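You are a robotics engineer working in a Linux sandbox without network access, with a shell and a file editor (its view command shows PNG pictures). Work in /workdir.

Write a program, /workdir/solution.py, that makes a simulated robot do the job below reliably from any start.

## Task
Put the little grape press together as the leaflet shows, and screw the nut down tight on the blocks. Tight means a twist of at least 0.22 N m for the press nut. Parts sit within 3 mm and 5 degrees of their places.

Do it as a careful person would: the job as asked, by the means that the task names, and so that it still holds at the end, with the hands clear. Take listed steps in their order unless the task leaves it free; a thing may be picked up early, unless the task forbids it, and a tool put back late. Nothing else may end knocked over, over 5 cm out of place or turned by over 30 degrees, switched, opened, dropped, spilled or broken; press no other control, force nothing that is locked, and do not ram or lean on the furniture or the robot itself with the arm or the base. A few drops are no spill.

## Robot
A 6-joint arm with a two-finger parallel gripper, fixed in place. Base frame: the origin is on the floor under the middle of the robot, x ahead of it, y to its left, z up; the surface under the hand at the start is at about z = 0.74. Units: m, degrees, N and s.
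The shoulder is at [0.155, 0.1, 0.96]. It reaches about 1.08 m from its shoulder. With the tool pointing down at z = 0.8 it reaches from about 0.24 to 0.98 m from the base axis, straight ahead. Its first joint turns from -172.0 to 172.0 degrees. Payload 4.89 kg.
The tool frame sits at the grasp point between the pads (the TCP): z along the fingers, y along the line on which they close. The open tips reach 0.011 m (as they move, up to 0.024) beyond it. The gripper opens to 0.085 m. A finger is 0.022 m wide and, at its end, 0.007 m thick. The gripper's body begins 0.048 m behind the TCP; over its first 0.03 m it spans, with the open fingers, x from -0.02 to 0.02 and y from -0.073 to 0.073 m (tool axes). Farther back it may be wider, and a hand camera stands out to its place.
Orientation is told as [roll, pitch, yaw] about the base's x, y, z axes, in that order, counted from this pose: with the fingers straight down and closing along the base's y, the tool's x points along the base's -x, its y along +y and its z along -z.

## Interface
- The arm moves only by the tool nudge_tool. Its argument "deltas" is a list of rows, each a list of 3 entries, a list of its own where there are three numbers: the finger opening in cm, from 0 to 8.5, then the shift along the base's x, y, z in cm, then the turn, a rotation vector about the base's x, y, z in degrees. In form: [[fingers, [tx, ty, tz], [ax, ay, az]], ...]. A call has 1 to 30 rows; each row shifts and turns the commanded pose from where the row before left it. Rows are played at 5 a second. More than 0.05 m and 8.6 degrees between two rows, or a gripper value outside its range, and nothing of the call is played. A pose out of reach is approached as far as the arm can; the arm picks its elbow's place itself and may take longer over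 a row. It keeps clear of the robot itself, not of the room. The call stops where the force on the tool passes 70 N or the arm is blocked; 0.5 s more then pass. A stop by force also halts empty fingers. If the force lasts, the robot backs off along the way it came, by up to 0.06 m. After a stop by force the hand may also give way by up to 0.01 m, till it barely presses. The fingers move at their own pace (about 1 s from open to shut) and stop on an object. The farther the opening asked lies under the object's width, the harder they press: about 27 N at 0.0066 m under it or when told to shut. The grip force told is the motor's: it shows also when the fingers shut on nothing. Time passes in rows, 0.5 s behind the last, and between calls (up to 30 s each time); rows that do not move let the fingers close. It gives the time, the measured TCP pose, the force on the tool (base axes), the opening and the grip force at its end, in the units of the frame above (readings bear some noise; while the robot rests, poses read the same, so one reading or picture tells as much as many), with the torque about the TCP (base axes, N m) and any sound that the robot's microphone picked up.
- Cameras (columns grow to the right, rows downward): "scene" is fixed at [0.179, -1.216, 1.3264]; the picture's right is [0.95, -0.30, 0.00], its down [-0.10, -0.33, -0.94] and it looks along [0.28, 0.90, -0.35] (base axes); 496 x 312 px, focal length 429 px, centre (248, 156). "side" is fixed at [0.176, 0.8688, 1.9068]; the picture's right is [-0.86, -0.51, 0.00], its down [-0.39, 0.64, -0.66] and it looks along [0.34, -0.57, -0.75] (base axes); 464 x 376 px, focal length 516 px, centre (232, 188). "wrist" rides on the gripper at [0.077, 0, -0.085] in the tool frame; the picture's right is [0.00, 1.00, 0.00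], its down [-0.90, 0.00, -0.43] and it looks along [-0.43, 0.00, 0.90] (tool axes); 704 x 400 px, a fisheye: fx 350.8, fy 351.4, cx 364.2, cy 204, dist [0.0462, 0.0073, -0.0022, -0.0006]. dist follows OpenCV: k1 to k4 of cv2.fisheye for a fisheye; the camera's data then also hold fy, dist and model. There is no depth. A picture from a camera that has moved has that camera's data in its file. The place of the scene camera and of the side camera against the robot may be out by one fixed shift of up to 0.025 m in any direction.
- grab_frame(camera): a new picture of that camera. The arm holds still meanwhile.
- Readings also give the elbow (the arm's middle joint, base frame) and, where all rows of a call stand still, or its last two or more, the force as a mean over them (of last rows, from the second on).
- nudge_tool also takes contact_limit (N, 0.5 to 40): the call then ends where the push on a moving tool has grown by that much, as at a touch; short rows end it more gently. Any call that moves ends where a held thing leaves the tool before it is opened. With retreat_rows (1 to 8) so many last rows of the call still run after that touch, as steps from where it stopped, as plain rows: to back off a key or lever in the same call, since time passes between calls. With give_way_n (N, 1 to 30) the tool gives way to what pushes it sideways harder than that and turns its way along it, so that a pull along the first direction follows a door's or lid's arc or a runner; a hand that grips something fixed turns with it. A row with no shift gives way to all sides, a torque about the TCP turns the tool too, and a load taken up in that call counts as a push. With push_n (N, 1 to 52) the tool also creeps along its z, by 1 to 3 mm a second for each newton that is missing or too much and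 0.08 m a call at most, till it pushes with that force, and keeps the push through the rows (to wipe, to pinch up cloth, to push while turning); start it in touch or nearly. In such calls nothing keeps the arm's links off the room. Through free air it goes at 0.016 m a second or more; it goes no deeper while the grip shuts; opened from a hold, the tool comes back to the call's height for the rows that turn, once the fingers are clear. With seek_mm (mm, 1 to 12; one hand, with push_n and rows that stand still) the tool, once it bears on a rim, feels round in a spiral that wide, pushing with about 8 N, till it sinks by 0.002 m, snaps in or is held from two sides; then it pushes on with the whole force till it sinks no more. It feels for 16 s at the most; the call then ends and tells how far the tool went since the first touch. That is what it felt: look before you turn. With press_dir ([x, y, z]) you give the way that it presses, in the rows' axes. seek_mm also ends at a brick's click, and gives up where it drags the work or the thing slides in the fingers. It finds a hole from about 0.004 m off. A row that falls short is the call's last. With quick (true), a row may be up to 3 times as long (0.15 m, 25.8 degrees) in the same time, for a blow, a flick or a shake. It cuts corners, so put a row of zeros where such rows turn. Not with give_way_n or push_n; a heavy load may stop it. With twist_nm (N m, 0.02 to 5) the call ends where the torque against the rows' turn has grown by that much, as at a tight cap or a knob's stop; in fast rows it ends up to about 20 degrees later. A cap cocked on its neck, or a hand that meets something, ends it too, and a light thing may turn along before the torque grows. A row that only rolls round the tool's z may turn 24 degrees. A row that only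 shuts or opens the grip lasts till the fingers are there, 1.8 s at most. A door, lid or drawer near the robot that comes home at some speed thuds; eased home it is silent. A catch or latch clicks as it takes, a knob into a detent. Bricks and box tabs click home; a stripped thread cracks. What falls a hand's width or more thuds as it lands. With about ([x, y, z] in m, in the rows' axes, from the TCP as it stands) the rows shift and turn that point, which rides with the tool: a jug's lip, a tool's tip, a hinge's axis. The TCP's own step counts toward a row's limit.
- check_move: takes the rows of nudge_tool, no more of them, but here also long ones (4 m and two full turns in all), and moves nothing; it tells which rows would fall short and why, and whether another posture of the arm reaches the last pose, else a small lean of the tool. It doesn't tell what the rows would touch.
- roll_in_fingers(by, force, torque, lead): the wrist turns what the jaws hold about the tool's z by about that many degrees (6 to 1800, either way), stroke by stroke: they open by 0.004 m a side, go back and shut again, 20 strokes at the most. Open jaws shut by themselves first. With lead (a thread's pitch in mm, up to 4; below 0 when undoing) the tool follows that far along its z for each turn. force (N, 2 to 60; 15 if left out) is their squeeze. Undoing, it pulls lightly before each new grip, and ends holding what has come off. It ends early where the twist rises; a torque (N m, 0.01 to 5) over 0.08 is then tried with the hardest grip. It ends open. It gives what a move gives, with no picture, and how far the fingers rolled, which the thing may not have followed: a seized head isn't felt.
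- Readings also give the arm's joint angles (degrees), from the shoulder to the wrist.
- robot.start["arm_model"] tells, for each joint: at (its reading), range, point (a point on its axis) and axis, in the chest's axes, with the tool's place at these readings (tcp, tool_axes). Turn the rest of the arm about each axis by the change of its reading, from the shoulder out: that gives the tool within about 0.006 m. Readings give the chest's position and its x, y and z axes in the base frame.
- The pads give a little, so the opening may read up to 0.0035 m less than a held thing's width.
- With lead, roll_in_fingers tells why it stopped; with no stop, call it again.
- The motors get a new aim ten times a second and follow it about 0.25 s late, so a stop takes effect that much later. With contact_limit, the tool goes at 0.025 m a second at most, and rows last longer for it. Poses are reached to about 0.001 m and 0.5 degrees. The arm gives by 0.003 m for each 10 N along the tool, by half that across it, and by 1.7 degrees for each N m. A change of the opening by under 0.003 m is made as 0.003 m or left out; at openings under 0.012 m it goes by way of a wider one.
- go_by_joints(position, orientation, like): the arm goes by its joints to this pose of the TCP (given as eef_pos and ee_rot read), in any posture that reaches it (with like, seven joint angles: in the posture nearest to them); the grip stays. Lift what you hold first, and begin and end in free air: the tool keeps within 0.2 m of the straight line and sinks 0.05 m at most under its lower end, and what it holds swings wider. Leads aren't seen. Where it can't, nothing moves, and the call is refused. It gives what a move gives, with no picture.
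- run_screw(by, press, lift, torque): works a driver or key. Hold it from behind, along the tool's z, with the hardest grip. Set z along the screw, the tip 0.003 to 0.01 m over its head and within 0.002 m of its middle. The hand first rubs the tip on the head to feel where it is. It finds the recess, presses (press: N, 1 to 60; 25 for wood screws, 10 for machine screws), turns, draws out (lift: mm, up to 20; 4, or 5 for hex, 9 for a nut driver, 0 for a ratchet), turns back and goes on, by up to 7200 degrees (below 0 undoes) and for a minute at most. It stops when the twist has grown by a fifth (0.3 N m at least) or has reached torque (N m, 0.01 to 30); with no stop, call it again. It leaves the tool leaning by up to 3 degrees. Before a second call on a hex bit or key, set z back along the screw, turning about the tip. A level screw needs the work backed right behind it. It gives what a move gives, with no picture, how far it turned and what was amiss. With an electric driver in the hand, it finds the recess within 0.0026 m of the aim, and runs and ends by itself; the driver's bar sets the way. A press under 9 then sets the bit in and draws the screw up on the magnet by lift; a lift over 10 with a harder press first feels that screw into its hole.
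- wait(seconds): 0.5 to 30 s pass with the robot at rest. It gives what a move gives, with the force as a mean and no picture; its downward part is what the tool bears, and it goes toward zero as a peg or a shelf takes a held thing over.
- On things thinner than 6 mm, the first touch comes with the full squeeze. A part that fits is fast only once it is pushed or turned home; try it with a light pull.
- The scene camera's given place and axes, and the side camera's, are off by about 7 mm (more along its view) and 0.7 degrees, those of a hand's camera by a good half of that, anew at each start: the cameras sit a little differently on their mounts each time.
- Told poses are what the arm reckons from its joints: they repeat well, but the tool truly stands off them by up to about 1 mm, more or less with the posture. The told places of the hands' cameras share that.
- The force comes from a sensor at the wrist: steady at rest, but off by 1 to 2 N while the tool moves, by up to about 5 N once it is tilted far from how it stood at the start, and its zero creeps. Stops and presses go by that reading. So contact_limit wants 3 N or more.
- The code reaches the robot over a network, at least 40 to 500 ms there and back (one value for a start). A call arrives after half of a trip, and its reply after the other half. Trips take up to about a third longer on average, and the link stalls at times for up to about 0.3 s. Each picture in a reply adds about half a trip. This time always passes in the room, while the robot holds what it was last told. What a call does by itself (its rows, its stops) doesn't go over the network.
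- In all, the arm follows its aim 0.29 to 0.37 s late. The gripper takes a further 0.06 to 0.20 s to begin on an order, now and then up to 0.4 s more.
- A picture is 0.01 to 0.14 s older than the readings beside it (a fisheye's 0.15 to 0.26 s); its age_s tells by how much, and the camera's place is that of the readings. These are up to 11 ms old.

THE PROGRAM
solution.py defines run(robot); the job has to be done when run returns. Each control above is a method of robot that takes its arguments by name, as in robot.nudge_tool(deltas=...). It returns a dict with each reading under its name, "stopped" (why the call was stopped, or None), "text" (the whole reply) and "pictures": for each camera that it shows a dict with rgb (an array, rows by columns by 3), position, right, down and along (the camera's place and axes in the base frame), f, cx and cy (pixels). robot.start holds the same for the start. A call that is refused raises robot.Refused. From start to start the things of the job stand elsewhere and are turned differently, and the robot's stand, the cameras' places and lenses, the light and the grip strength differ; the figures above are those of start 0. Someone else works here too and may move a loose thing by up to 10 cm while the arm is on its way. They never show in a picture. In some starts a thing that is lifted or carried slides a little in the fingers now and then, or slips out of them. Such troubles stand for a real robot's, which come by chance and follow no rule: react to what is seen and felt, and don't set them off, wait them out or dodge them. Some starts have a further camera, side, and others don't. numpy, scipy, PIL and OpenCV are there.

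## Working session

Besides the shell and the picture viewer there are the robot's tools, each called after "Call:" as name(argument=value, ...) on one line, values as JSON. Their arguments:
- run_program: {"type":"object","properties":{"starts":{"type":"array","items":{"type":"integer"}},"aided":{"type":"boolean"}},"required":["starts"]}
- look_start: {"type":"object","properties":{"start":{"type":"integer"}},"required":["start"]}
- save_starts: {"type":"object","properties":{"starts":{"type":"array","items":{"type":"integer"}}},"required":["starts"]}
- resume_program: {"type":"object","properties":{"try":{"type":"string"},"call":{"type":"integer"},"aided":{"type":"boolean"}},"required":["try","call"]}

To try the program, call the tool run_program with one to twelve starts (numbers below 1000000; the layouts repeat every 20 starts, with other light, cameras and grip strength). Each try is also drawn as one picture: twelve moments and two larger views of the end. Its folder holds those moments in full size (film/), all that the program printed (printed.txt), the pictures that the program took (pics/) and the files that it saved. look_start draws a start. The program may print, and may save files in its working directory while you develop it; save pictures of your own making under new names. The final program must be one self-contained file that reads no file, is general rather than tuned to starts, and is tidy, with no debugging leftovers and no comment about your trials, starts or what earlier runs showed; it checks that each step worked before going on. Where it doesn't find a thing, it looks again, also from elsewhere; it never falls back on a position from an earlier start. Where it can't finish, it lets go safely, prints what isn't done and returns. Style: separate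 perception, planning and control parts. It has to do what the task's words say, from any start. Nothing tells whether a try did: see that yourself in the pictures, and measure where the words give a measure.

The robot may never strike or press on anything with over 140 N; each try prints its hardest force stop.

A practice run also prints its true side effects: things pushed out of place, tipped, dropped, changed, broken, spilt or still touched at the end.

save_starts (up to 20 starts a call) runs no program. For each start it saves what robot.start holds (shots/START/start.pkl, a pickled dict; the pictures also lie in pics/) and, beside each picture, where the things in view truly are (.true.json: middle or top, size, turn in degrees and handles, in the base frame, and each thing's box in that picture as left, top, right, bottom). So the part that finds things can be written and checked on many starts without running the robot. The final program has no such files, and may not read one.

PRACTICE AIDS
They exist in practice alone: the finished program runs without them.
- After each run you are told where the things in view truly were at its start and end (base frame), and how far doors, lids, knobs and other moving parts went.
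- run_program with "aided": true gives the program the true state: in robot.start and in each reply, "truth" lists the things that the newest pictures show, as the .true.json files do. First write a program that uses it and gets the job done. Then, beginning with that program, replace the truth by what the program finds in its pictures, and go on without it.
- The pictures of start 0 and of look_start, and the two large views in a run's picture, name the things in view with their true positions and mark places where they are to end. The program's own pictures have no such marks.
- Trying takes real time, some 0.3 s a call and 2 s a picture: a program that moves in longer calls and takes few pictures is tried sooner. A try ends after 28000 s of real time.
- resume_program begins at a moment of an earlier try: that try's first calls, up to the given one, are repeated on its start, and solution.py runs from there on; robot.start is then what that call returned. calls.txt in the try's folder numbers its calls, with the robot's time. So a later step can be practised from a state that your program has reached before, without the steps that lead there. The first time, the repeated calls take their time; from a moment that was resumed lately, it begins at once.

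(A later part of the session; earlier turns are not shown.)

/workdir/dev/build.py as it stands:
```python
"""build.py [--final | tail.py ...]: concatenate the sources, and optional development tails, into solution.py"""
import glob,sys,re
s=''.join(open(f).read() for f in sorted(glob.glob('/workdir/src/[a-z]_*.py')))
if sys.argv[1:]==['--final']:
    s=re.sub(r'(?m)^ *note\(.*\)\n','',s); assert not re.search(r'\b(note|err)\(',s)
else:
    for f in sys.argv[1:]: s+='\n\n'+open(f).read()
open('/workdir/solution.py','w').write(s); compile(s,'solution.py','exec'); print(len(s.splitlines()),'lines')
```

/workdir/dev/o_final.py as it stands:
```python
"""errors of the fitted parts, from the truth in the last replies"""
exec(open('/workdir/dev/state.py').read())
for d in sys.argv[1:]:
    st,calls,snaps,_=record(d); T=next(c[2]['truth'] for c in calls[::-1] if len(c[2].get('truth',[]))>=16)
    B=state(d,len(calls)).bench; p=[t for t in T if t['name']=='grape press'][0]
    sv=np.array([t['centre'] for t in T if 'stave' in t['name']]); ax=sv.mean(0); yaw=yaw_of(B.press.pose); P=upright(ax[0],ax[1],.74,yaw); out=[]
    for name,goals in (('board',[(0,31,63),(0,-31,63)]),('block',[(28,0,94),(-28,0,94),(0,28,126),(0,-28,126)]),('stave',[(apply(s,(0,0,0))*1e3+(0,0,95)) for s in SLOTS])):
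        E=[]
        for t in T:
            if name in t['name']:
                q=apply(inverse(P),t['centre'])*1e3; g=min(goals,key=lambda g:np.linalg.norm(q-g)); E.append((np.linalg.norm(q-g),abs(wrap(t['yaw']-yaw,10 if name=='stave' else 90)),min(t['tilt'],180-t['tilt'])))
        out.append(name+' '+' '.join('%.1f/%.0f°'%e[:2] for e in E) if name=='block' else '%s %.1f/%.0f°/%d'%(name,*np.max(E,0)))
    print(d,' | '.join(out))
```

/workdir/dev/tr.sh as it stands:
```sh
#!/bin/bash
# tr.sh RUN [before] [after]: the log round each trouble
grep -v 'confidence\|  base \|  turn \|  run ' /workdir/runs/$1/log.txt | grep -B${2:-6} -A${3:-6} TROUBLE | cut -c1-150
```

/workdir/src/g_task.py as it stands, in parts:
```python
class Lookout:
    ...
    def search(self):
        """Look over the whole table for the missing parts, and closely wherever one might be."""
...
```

```bash
cd /workdir && grep -v confidence runs/024_start14/log.txt | cut -c1-140
```

```text
  0 plan hoop press 0 [35.2 -60.9 11.5 | 0.0 0.0 30.0] [0.0 0.0 129.5 | 0.0 0.0 0.0]
  2   confirm hoop 0.844 [-1.6 1.9 0.4 | 0.0 0.0 0.0]
  4   confirm hoop 0.818 [-0.0 -0.2 0.6 | 0.0 0.0 0.0]
  5   shut 0.0175 21.9 [0.0 0.3 -0.0 | -0.1 0.0 0.2]
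  8   hold 0.811 [-0.6 -0.2 -0.1 | -0.3 -0.1 0.0]
  8     base 0.96 [-0.1 -0.1 0.3 | 0.0 0.0 -0.0] off [0.9 0.2 40.9 | 0.2 0.2 -0.0]
 10   hold 0.808 [-0.6 -0.3 -0.2 | -0.3 -0.0 0.0]
 10     base 0.948 [-0.0 -0.1 0.0 | 0.0 0.0 0.0] off [-0.1 -0.2 20.5 | -0.1 0.1 -0.0]
 11   touch [0.2 -0.2 4.8 | -0.1 0.0 -0.1] [-0.8, 0.9, -2.3]
 14   left 0.824 [0.0 -0.0 0.3 | 0.0 0.0 0.0]
 15 cpu 6.32 rss 159
```

```bash
cd /workdir && python3 dev/build.py dev/t_log.py
```

```text
2230 lines
```

Call:
run_program(starts=[15,16,17,18,19,34,20], aided=true)

```text
start 15: the program ran to its end; ended at 1157 s after 433 calls; force stops 0; side effects: none; picture: runs/025_start15/film.png
truly, at the start (base frame, m): grape press middle [0.736, -0.001, 0.827], turned -101.0 degrees; half board middle [0.619, -0.232, 0.758], turned -85.0 degrees; half board middle [0.56, -0.455, 0.758], turned 93.0 degrees; notched block middle [0.914, -0.177, 0.759], turned 166.0 degrees; notched block middle [0.81, -0.212, 0.759], turned -134.0 degrees; notched block middle [0.711, -0.222, 0.759], turned -10.0 degrees; notched block middle [0.752, -0.377, 0.759], turned -23.0 degrees; oak stave middle [0.646, 0.329, 0.798], turned -87.0 degrees; oak stave middle [0.649, 0.277, 0.798], turned -87.0 degrees; oak stave middle [0.652, 0.225, 0.798], turned -87.0 degrees; oak stave middle [0.691, 0.331, 0.798], turned -87.0 degrees; oak stave middle [0.694, 0.279, 0.798], turned -87.0 degrees; oak stave middle [0.697, 0.227, 0.798], turned -87.0 degrees; oak stave middle [0.736, 0.333, 0.798], turned -87.0 degrees; oak stave middle [0.739, 0.281, 0.798], turned -87.0 degrees; oak stave middle [0.742, 0.229, 0.798], turned -87.0 degrees
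truly, at the end (base frame, m): grape press middle [0.736, -0.001, 0.827], turned -101.0 degrees; half board middle [0.78, -0.01, 0.803], turned -100.0 degrees; half board middle [0.719, 0.002, 0.803], turned 79.0 degrees; notched block middle [0.777, -0.009, 0.866], turned 79.0 degrees; notched block middle [0.745, -0.032, 0.834], turned 170.0 degrees; notched block middle [0.755, 0.024, 0.834], turned -11.0 degrees; notched block middle [0.722, 0.001, 0.866], turned -101.0 degrees; oak stave middle [0.813, -0.016, 0.835], turned -101.0 degrees; oak stave middle [0.749, -0.069, 0.835], turned 179.0 degrees; oak stave middle [0.805, 0.028, 0.835], turned -61.0 degrees; oak stave middle [0.685, -0.014, 0.835], turned -80.0 degrees; oak stave middle [0.772, 0.057, 0.835], turned -21.0 degrees; oak stave middle [0.707, -0.053, 0.835], turned -41.0 degrees; oak stave middle [0.693, 0.029, 0.835], turned -121.0 degrees; oak stave middle [0.791, -0.054, 0.835], turned 40.0 degrees; oak stave middle [0.728, 0.058, 0.835], turned 19.0 degrees
The press is together and its nut is tight.

start 16: the program ran to its end; ended at 1050 s after 437 calls; force stops 0; side effects: none; picture: runs/025_start16/film.png
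truly, at the start (base frame, m): grape press middle [0.8, -0.055, 0.827], turned -87.0 degrees; half board middle [0.632, -0.259, 0.758], turned -111.0 degrees; half board middle [0.642, -0.411, 0.758], turned 11.0 degrees; notched block middle [0.553, -0.135, 0.759], turned 124.0 degrees; notched block middle [0.557, -0.313, 0.759], turned -93.0 degrees; notched block middle [0.755, -0.294, 0.759], turned 83.0 degrees; notched block middle [0.672, -0.504, 0.759], turned 130.0 degrees; oak stave middle [0.58, 0.22, 0.798], turned -92.0 degrees; oak stave middle [0.578, 0.168, 0.798], turned -92.0 degrees; oak stave middle [0.576, 0.117, 0.798], turned -92.0 degrees; oak stave middle [0.625, 0.219, 0.798], turned -92.0 degrees; oak stave middle [0.623, 0.167, 0.798], turned -92.0 degrees; oak stave middle [0.621, 0.115, 0.798], turned -92.0 degrees; oak stave middle [0.67, 0.217, 0.798], turned -92.0 degrees; oak stave middle [0.668, 0.165, 0.798], turned -92.0 degrees; oak stave middle [0.666, 0.113, 0.798], turned -92.0 degrees
truly, at the end (base frame, m): grape press middle [0.8, -0.055, 0.827], turned -87.0 degrees; half board middle [0.844, -0.052, 0.803], turned -87.0 degrees; half board middle [0.782, -0.055, 0.803], turned 93.0 degrees; notched block middle [0.815, -0.082, 0.834], turned -177.0 degrees; notched block middle [0.786, -0.055, 0.866], turned -87.0 degrees; notched block middle [0.812, -0.026, 0.834], turned -177.0 degrees; notched block middle [0.841, -0.053, 0.866], turned 93.0 degrees; oak stave middle [0.878, -0.051, 0.835], turned -87.0 degrees; oak stave middle [0.751, -0.036, 0.835], turned -107.0 degrees; oak stave middle [0.866, -0.093, 0.835], turned 53.0 degrees; oak stave middle [0.754, -0.08, 0.835], turned -67.0 degrees; oak stave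 middle [0.821, 0.011, 0.835], turned 173.0 degrees; oak stave middle [0.784, -0.112, 0.835], turned -27.0 degrees; oak stave middle [0.828, -0.117, 0.835], turned -166.0 degrees; oak stave middle [0.861, -0.01, 0.835], turned -47.0 degrees; oak stave middle [0.777, 0.001, 0.835], turned 33.0 degrees
The press is together and its nut is tight.

start 17: the program ran to its end; ended at 1022 s after 426 calls; force stops 0; side effects: none; picture: runs/025_start17/film.png
truly, at the start (base frame, m): grape press middle [0.42, -0.569, 0.827], turned -129.0 degrees; half board middle [0.282, -0.427, 0.758], turned 14.0 degrees; half board middle [0.093, -0.756, 0.758], turned -167.0 degrees; notched block middle [0.164, -0.505, 0.759], turned 68.0 degrees; notched block middle [-0.017, -0.81, 0.759], turned -82.0 degrees; notched block middle [0.26, -0.722, 0.759], turned -20.0 degrees; notched block middle [0.215, -0.886, 0.759], turned 26.0 degrees; oak stave middle [0.5, -0.201, 0.798], turned -137.0 degrees; oak stave middle [0.462, -0.237, 0.798], turned -137.0 degrees; oak stave middle [0.423, -0.272, 0.798], turned -137.0 degrees; oak stave middle [0.53, -0.234, 0.798], turned -137.0 degrees; oak stave middle [0.492, -0.27, 0.798], turned -137.0 degrees; oak stave middle [0.454, -0.305, 0.798], turned -137.0 degrees; oak stave middle [0.561, -0.268, 0.798], turned -137.0 degrees; oak stave middle [0.523, -0.303, 0.798], turned -137.0 degrees; oak stave middle [0.484, -0.338, 0.798], turned -137.0 degrees
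truly, at the end (base frame, m): grape press middle [0.42, -0.569, 0.827], turned -129.0 degrees; half board middle [0.406, -0.558, 0.803], turned 51.0 degrees; half board middle [0.453, -0.597, 0.803], turned -130.0 degrees; notched block middle [0.412, -0.599, 0.834], turned 140.0 degrees; notched block middle [0.408, -0.558, 0.866], turned -130.0 degrees; notched block middle [0.448, -0.555, 0.834], turned -40.0 degrees; notched block middle [0.451, -0.595, 0.866], turned 51.0 degrees; oak stave middle [0.479, -0.618, 0.835], turned -129.0 degrees; oak stave middle [0.396, -0.521, 0.835], turned -149.0 degrees; oak stave middle [0.442, -0.641, 0.835], turned 11.0 degrees; oak stave middle [0.368, -0.556, 0.835], turned -109.0 degrees; oak stave middle [0.479, -0.534, 0.835], turned -49.0 degrees; oak stave middle [0.369, -0.6, 0.835], turned -69.0 degrees; oak stave middle [0.398, -0.634, 0.835], turned 151.0 degrees; oak stave middle [0.494, -0.576, 0.835], turned -89.0 degrees; oak stave middle [0.44, -0.513, 0.835], turned -9.0 degrees
The press is together and its nut is tight.

start 18: the program ran to its end; ended at 1310 s after 502 calls; force stops 0; side effects: none; picture: runs/025_start18/film.png
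truly, at the start (base frame, m): grape press middle [0.648, -0.071, 0.827], turned -87.0 degrees; half board middle [0.518, -0.332, 0.758], turned 162.0 degrees; half board middle [0.528, -0.481, 0.758], turned 90.0 degrees; notched block middle [0.598, -0.24, 0.759], turned -1.0 degrees; notched block middle [0.714, -0.289, 0.759], turned -3.0 degrees; notched block middle [0.816, -0.252, 0.759], turned 120.0 degrees; notched block middle [0.47, -0.217, 0.759], turned 6.0 degrees; oak stave middle [0.514, 0.225, 0.798], turned -90.0 degrees; oak stave middle [0.515, 0.173, 0.798], turned -90.0 degrees; oak stave middle [0.515, 0.121, 0.798], turned -90.0 degrees; oak stave middle [0.559, 0.225, 0.798], turned -90.0 degrees; oak stave middle [0.56, 0.173, 0.798], turned -90.0 degrees; oak stave middle [0.56, 0.121, 0.798], turned -90.0 degrees; oak stave middle [0.604, 0.225, 0.798], turned -90.0 degrees; oak stave middle [0.605, 0.173, 0.798], turned -90.0 degrees; oak stave middle [0.605, 0.121, 0.798], turned -90.0 degrees
truly, at the end (base frame, m): grape press middle [0.648, -0.071, 0.827], turned -87.0 degrees; half board middle [0.631, -0.072, 0.803], turned 93.0 degrees; half board middle [0.693, -0.069, 0.803], turned -87.0 degrees; notched block middle [0.66, -0.042, 0.834], turned 2.0 degrees; notched block middle [0.664, -0.099, 0.834], turned 3.0 degrees; notched block middle [0.69, -0.07, 0.866], turned 92.0 degrees; notched block middle [0.634, -0.071, 0.866], turned 93.0 degrees; oak stave middle [0.726, -0.067, 0.835], turned -87.0 degrees; oak stave middle [0.676, -0.134, 0.835], turned -167.0 degrees; oak stave middle [0.709, -0.026, 0.835], turned -47.0 degrees; oak stave middle [0.601, -0.096, 0.835], turned -67.0 degrees; oak stave middle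 [0.67, -0.005, 0.835], turned -7.0 degrees; oak stave middle [0.632, -0.129, 0.835], turned -27.0 degrees; oak stave middle [0.599, -0.052, 0.835], turned -107.0 degrees; oak stave middle [0.714, -0.11, 0.835], turned 53.0 degrees; oak stave middle [0.626, -0.016, 0.835], turned 33.0 degrees
Trouble: the block slipped out of the fingers.
Trouble: the block slipped out of the fingers.
Trouble: the stave slipped out of the fingers.
The press is together and its nut is tight.

start 19: the program ran to its end; ended at 1096 s after 446 calls; force stops 0; side effects: none; picture: runs/025_start19/film.png
truly, at the start (base frame, m): grape press middle [0.707, -0.035, 0.827], turned -93.0 degrees; half board middle [0.749, -0.244, 0.758], turned -177.0 degrees; half board middle [0.558, -0.354, 0.758], turned -93.0 degrees; notched block middle [0.743, -0.382, 0.759], turned -176.0 degrees; notched block middle [0.89, -0.363, 0.759], turned 71.0 degrees; notched block middle [0.676, -0.456, 0.759], turned 25.0 degrees; notched block middle [0.909, -0.228, 0.759], turned -30.0 degrees; oak stave middle [0.659, 0.264, 0.798], turned -79.0 degrees; oak stave middle [0.669, 0.213, 0.798], turned -79.0 degrees; oak stave middle [0.679, 0.161, 0.798], turned -79.0 degrees; oak stave middle [0.703, 0.272, 0.798], turned -79.0 degrees; oak stave middle [0.713, 0.221, 0.798], turned -79.0 degrees; oak stave middle [0.723, 0.17, 0.798], turned -79.0 degrees; oak stave middle [0.747, 0.281, 0.798], turned -79.0 degrees; oak stave middle [0.757, 0.23, 0.798], turned -79.0 degrees; oak stave middle [0.767, 0.179, 0.798], turned -79.0 degrees
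truly, at the end (base frame, m): grape press middle [0.708, -0.035, 0.827], turned -93.0 degrees; half board middle [0.69, -0.035, 0.803], turned 87.0 degrees; half board middle [0.752, -0.038, 0.803], turned -93.0 degrees; notched block middle [0.72, -0.064, 0.834], turned 176.0 degrees; notched block middle [0.75, -0.039, 0.866], turned 86.0 degrees; notched block middle [0.694, -0.034, 0.866], turned 86.0 degrees; notched block middle [0.723, -0.008, 0.834], turned -4.0 degrees; oak stave middle [0.661, -0.011, 0.835], turned -113.0 degrees; oak stave middle [0.768, -0.081, 0.835], turned 47.0 degrees; oak stave middle [0.692, 0.022, 0.835], turned 27.0 degrees; oak stave middle [0.658, -0.055, 0.835], turned -73.0 degrees; oak stave middle [0.736, 0.027, 0.835], turned -13.0 degrees; oak stave middle [0.685, -0.091, 0.835], turned -33.0 degrees; oak stave middle [0.785, -0.039, 0.835], turned -93.0 degrees; oak stave middle [0.729, -0.1, 0.835], turned 7.0 degrees; oak stave middle [0.772, 0.003, 0.835], turned -53.0 degrees
The press is together and its nut is tight.

start 34: the program ran to its end; ended at 1031 s after 433 calls; force stops 0; side effects: none; picture: runs/025_start34/film.png
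truly, at the start (base frame, m): grape press middle [0.832, -0.026, 0.827], turned -82.0 degrees; half board middle [0.613, -0.142, 0.758], turned -66.0 degrees; half board middle [0.652, -0.471, 0.758], turned 84.0 degrees; notched block middle [0.593, -0.336, 0.759], turned 75.0 degrees; notched block middle [0.704, -0.245, 0.759], turned 11.0 degrees; notched block middle [0.779, -0.355, 0.759], turned -115.0 degrees; notched block middle [0.876, -0.363, 0.759], turned -165.0 degrees; oak stave middle [0.693, 0.269, 0.798], turned -76.0 degrees; oak stave middle [0.706, 0.218, 0.798], turned -76.0 degrees; oak stave middle [0.718, 0.168, 0.798], turned -76.0 degrees; oak stave middle [0.737, 0.28, 0.798], turned -76.0 degrees; oak stave middle [0.749, 0.229, 0.798], turned -76.0 degrees; oak stave middle [0.762, 0.179, 0.798], turned -76.0 degrees; oak stave middle [0.781, 0.29, 0.798], turned -76.0 degrees; oak stave middle [0.793, 0.24, 0.798], turned -76.0 degrees; oak stave middle [0.806, 0.189, 0.798], turned -76.0 degrees
truly, at the end (base frame, m): grape press middle [0.832, -0.026, 0.827], turned -82.0 degrees; half board middle [0.876, -0.021, 0.803], turned -82.0 degrees; half board middle [0.815, -0.029, 0.803], turned 98.0 degrees; notched block middle [0.873, -0.022, 0.866], turned 98.0 degrees; notched block middle [0.841, 0.003, 0.834], turned 7.0 degrees; notched block middle [0.849, -0.052, 0.834], turned -173.0 degrees; notched block middle [0.818, -0.028, 0.866], turned -83.0 degrees; oak stave middle [0.91, -0.016, 0.835], turned -82.0 degrees; oak stave middle [0.865, -0.086, 0.835], turned 17.0 degrees; oak stave middle [0.889, 0.024, 0.835], turned -42.0 degrees; oak stave middle [0.782, -0.011, 0.835], turned -102.0 degrees; oak stave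 middle [0.901, -0.059, 0.835], turned 58.0 degrees; oak stave middle [0.806, 0.027, 0.835], turned 38.0 degrees; oak stave middle [0.787, -0.055, 0.835], turned -62.0 degrees; oak stave middle [0.848, 0.04, 0.835], turned -2.0 degrees; oak stave middle [0.821, -0.084, 0.835], turned -22.0 degrees
The press is together and its nut is tight.

start 20: the program ran to its end; ended at 1149 s after 464 calls; force stops 0; side effects: none; picture: runs/025_start20/film.png
truly, at the start (base frame, m): grape press middle [0.575, 0.011, 0.827], turned 4.0 degrees; half board middle [0.386, 0.067, 0.758], turned 128.0 degrees; half board middle [0.583, -0.351, 0.758], turned -131.0 degrees; notched block middle [0.593, -0.215, 0.759], turned 111.0 degrees; notched block middle [0.431, -0.241, 0.759], turned 130.0 degrees; notched block middle [0.787, -0.06, 0.759], turned 78.0 degrees; notched block middle [0.793, -0.345, 0.759], turned 130.0 degrees; oak stave middle [0.479, 0.317, 0.798], turned -93.0 degrees; oak stave middle [0.476, 0.265, 0.798], turned -93.0 degrees; oak stave middle [0.473, 0.213, 0.798], turned -93.0 degrees; oak stave middle [0.524, 0.314, 0.798], turned -93.0 degrees; oak stave middle [0.521, 0.262, 0.798], turned -93.0 degrees; oak stave middle [0.518, 0.21, 0.798], turned -93.0 degrees; oak stave middle [0.568, 0.312, 0.798], turned -93.0 degrees; oak stave middle [0.566, 0.26, 0.798], turned -93.0 degrees; oak stave middle [0.563, 0.208, 0.798], turned -93.0 degrees
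truly, at the end (base frame, m): grape press middle [0.575, 0.011, 0.827], turned 4.0 degrees; half board middle [0.573, 0.054, 0.803], turned 4.0 degrees; half board middle [0.577, -0.007, 0.803], turned -176.0 degrees; notched block middle [0.603, 0.025, 0.834], turned 94.0 degrees; notched block middle [0.573, 0.052, 0.866], turned -176.0 degrees; notched block middle [0.547, 0.021, 0.834], turned 93.0 degrees; notched block middle [0.576, -0.004, 0.866], turned -176.0 degrees; oak stave middle [0.57, 0.089, 0.835], turned -176.0 degrees; oak stave middle [0.637, 0.039, 0.835], turned -76.0 degrees; oak stave middle [0.529, 0.071, 0.835], turned 43.0 degrees; oak stave middle [0.601, -0.036, 0.835], turned -156.0 degrees; oak stave middle [0.51, 0.03, 0.835], turned -96.0 degrees; oak stave middle [0.633, -0.004, 0.835], turned 64.0 degrees; oak stave middle [0.556, -0.039, 0.835], turned 164.0 degrees; oak stave middle [0.612, 0.076, 0.835], turned 144.0 degrees; oak stave middle [0.52, -0.012, 0.835], turned -56.0 degrees
Trouble: the half board is not where it was.
Trouble: the stave slipped out of the fingers.
The press is together and its nut is tight.
```

```bash
cd /workdir; cat > dev/sum.py <<'EOF'
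"""sum.py RUN...: the weakest numbers of each kind"""
import sys,re,collections
for d in sys.argv[1:]:
    L=open(f'/workdir/runs/{d}/log.txt').read().splitlines(); m=collections.defaultdict(list); ev=[]
    for l in L:
        w=l.split()
        if len(w)<3: continue
        k=w[1]
        if k in('hold','base','left'): m[k].append((float(w[2]),w[0]))
        if k=='confirm': v=float(re.search(r' ([\d.e-]+) \[',l).group(1)); m[k]+= [(v,w[0])] if v>.1 else []
        if k=='refind': m[k].append((float(w[3]),w[0]))
        if k=='nut': m[k].append((float(w[3]),w[0]))
        if k=='calibrated': m['cal'].append((float(w[3]),w[0]))
        if k in('seek','TROUBLE'): ev.append(k[:4]+w[0])
        if k=='!!' and "['" in l: ev.append('heard'+w[0])
    t=[l for l in L if ' turn ' in l]
    print(d,' '.join('%s %.2f@%s'%(k,*min(v)) for k,v in m.items()),'|',' '.join(ev),'| Nm',t and t[-1].split()[3],L[-1][4:])
EOF
python3 dev/sum.py $(cd runs; ls -d 023_* 025_*); python3 dev/o_final.py $(cd runs; ls -d 025_*); dev/tr.sh 025_start18 3 6 | cut -c1-120; dev/tr.sh 025_start20 3 6 | cut -c1-120
```

```text
023_start10 cal 0.95@35 confirm 0.58@170 hold 0.63@159 base 0.66@289 left 0.58@223 refind 0.53@441 nut 0.77@377 |  | Nm 0.67 cpu 112 rss 416
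023_start11 cal 0.96@35 confirm 0.57@221 hold 0.57@256 base 0.67@338 left 0.53@231 refind 0.61@488 nut 0.79@426 | seek63 TROU115 TROU133 seek186 | Nm 0.66 cpu 103 rss 405
023_start12 cal 0.95@35 confirm 0.58@267 hold 0.59@161 base 0.65@371 left 0.60@306 refind 0.56@519 nut 0.77@387 | TROU71 TROU335 | Nm 0.65 cpu 126 rss 406
023_start13 cal 0.96@35 confirm 0.62@224 hold 0.66@100 base 0.81@281 left 0.45@248 refind 0.64@423 nut 0.76@412 | seek132 | Nm 0.53 cpu 83.9 rss 406
023_start14 cal 0.94@35 confirm 0.69@124 hold 0.28@272 base 0.14@295 left 0.55@207 refind 0.53@386 | TROU273 TROU275 TROU295 TROU297 TROU317 TROU338 TROU350 TROU362 TROU374 TROU386 | Nm [] cpu 533 rss 418
023_start4 cal 0.94@31 confirm 0.53@153 hold 0.61@68 base 0.65@317 left 0.57@198 refind 0.61@464 nut 0.77@387 | TROU110 seek195 | Nm 0.56 cpu 92.6 rss 396
025_start15 cal 0.96@35 confirm 0.52@179 hold 0.58@86 base 0.79@283 left 0.64@249 refind 0.63@432 nut 0.81@364 |  | Nm 0.52 cpu 81.1 rss 415
025_start16 cal 0.94@35 confirm 0.64@239 hold 0.65@115 base 0.82@284 left 0.60@207 refind 0.67@262 nut 0.75@347 |  | Nm 0.61 cpu 84.1 rss 418
025_start17 cal 0.92@31 confirm 0.60@120 hold 0.61@140 base 0.69@281 left 0.58@202 refind 0.67@425 nut 0.71@288 |  | Nm 0.52 cpu 83.5 rss 400
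025_start18 cal 0.96@35 confirm 0.60@164 hold 0.73@73 base 0.79@359 left 0.61@217 refind 0.67@501 nut 0.78@465 | TROU100 TROU133 TROU239 | Nm 0.51 cpu 122 rss 404
025_start19 cal 0.89@35 confirm 0.51@136 hold 0.49@232 base 0.66@288 left 0.52@252 refind 0.61@445 nut 0.71@408 | seek204 seek249 | Nm 0.58 cpu 83.6 rss 416
025_start20 cal 0.90@35 confirm 0.65@112 refind 0.62@463 hold 0.61@164 base 0.75@321 left 0.54@184 nut 0.70@452 | TROU40 TROU142 seek198 | Nm 0.57 cpu 106 rss 407
025_start34 cal 0.94@35 confirm 0.66@237 hold 0.59@187 base 0.67@284 left 0.60@205 refind 0.68@432 nut 0.74@291 |  | Nm 0.61 cpu 81.6 rss 416
025_start15 board 0.7/1°/0 | block 0.3/1° 1.1/0° 0.8/1° 0.4/1° | stave 0.8/1°/0
025_start16 board 1.0/0°/0 | block 0.1/0° 1.0/0° 0.4/0° 0.6/0° | stave 1.0/1°/0
025_start17 board 0.8/1°/0 | block 0.3/1° 1.4/1° 1.0/1° 0.5/0° | stave 1.0/0°/0
025_start18 board 0.6/0°/0 | block 0.6/1° 1.2/0° 1.1/1° 1.1/0° | stave 1.2/0°/0
025_start19 board 0.5/0°/0 | block 0.8/1° 2.0/1° 1.5/1° 0.9/1° | stave 1.0/0°/0
025_start20 board 1.2/0°/0 | block 1.1/0° 0.8/0° 1.1/1° 0.2/0° | stave 0.8/1°/0
025_start34 board 0.7/0°/0 | block 1.3/0° 0.8/1° 0.2/1° 0.3/1° | stave 1.0/1°/0
 97   confirm block 0.665 [0.0 -0.2 0.4 | 0.0 0.0 -0.0]
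 98   shut 0.0178 24.2 [-0.0 0.6 -0.5 | 0.1 0.1 0.3]
100 !! nudge_tool stopped in row 17: the held thing left the tool; the command []
100 TROUBLE the block slipped out of the fingers [0.608, -0.08, 0.892]
112     refind press 0.937 [-0.1 0.1 -0.2 | 0.0 0.0 -0.1]
112     refind rack 0.816 [0.8 0.1 -0.4 | 0.0 0.0 -0.0]
112     locate block 0.814 [485.3 -197.8 747.7 | 60.0 82.1 82.1]
112     check block 0.838 [0.2 0.3 0.0 | 0.0 0.0 -0.3]
112     check block 0.836 [-0.5 0.2 0.2 | 0.0 0.0 -0.1]
112 plan block press 0 [20.0 0.0 16.0 | 0.0 15.0 0.0] [0.0 28.0 107.0 | 0.0 0.0 0.0]
--
129   confirm block 0.872 [0.2 -0.3 0.5 | 0.0 0.1 -0.0]
131   confirm block 0.88 [0.2 0.2 0.0 | -0.0 -0.1 0.0]
132   shut 0.0381 23.1 [-0.3 -0.2 0.1 | -0.0 0.2 -0.1]
133 TROUBLE the block slipped out of the fingers [0.503, -0.192, 0.773]
145     refind press 0.95 [-0.5 0.5 0.2 | 0.0 0.0 0.1]
145     locate block 0.792 [523.8 -193.5 747.9 | 77.2 -55.1 -55.1]
145 plan block None 0 [-14.7 0.7 19.0 | 41.8 -100.8 -100.8] [552.6 -299.9 782.5 | -23.5 87.8 23.5]
148   confirm block 0.897 [-0.3 0.3 -0.1 | -0.0 -0.0 -0.0]
150   confirm block 0.866 [0.1 -0.3 -0.5 | -0.0 -0.0 -0.0]
151   shut 0.0381 24 [-0.3 -0.7 0.6 | -0.3 0.0 0.0]
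--
236   confirm stave 0.909 [0.0 -0.2 0.5 | 0.0 0.0 0.6]
237   shut 0.0101 23.2 [-0.4 -0.4 -0.5 | 0.3 0.0 -0.7]
239 !! nudge_tool stopped in row 6: the held thing left the tool; the commande []
239 TROUBLE the stave slipped out of the fingers [0.563, 0.173, 0.908]
251     refind press 0.858 [0.4 0.8 -0.0 | 0.0 0.0 -0.1]
251     refind rack 0.827 [-0.6 -0.5 -0.3 | 0.0 0.0 0.0]
251     locate stave 0.653 [560.1 174.8 746.7 | -0.0 0.0 88.9]
251     check stave 0.631 [-0.3 0.5 0.0 | 0.0 0.0 -0.6]
251     check stave 0.804 [0.1 -0.3 -0.2 | 0.0 0.0 0.2]
251     check stave 0.81 [-0.1 0.0 -0.1 | 0.0 0.0 -0.7]
 35 plan half board press 0 [-20.0 28.0 24.0 | -23.5 -0.0 178.5] [0.0 0.0 45.0 | 0.0 0.0 180.0]
 38   confirm half board 0.721 [0.1 -0.8 -0.2 | 0.0 0.0 -2.3]
 40   confirm half board 0 [3.4 -0.8 -0.7 | 0.0 0.0 0.6]
 40 TROUBLE the half board is not where it was [0.387, 0.066, 0.757]
 52     refind press 0.873 [0.5 -0.0 0.4 | 0.0 0.0 0.0]
 52     refind rack 0.783 [0.8 -0.5 -0.2 | 0.0 0.0 0.0]
 52     locate half board 0.761 [448.4 18.2 739.1 | 0.0 -0.0 106.8]
 52     check stave 0.696 [-0.0 -0.3 -0.6 | 0.0 0.0 0.5]
 52 plan half board press 0 [26.0 28.0 24.0 | 0.0 15.0 0.0] [0.0 0.0 45.0 | 0.0 0.0 0.0]
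 54   confirm half board 0.848 [0.4 -0.1 0.2 | 0.0 0.0 0.1]
--
138   confirm stave 0.804 [0.0 0.2 0.1 | 0.0 0.0 0.6]
140   confirm stave 0.731 [0.9 -0.8 -0.5 | 0.0 0.0 0.4]
141   shut 0.01 33.7 [-0.4 -1.3 0.9 | -0.1 -0.0 -0.6]
142 TROUBLE the stave slipped out of the fingers [0.564, 0.207, 0.821]
154     refind press 0.914 [0.4 -0.5 -0.4 | 0.0 0.0 -0.0]
154     refind rack 0.713 [-0.6 0.0 -0.4 | 0.0 0.0 -0.0]
154     locate stave 0.723 [562.8 190.0 747.0 | -0.0 -0.0 86.7]
154     check stave 0.69 [0.4 0.1 0.2 | 0.0 0.0 0.4]
154     check stave 0.708 [0.4 0.1 -0.2 | 0.0 0.0 -0.8]
154     check stave 0.673 [-0.0 -0.1 -0.2 | 0.0 0.0 -0.7]
```

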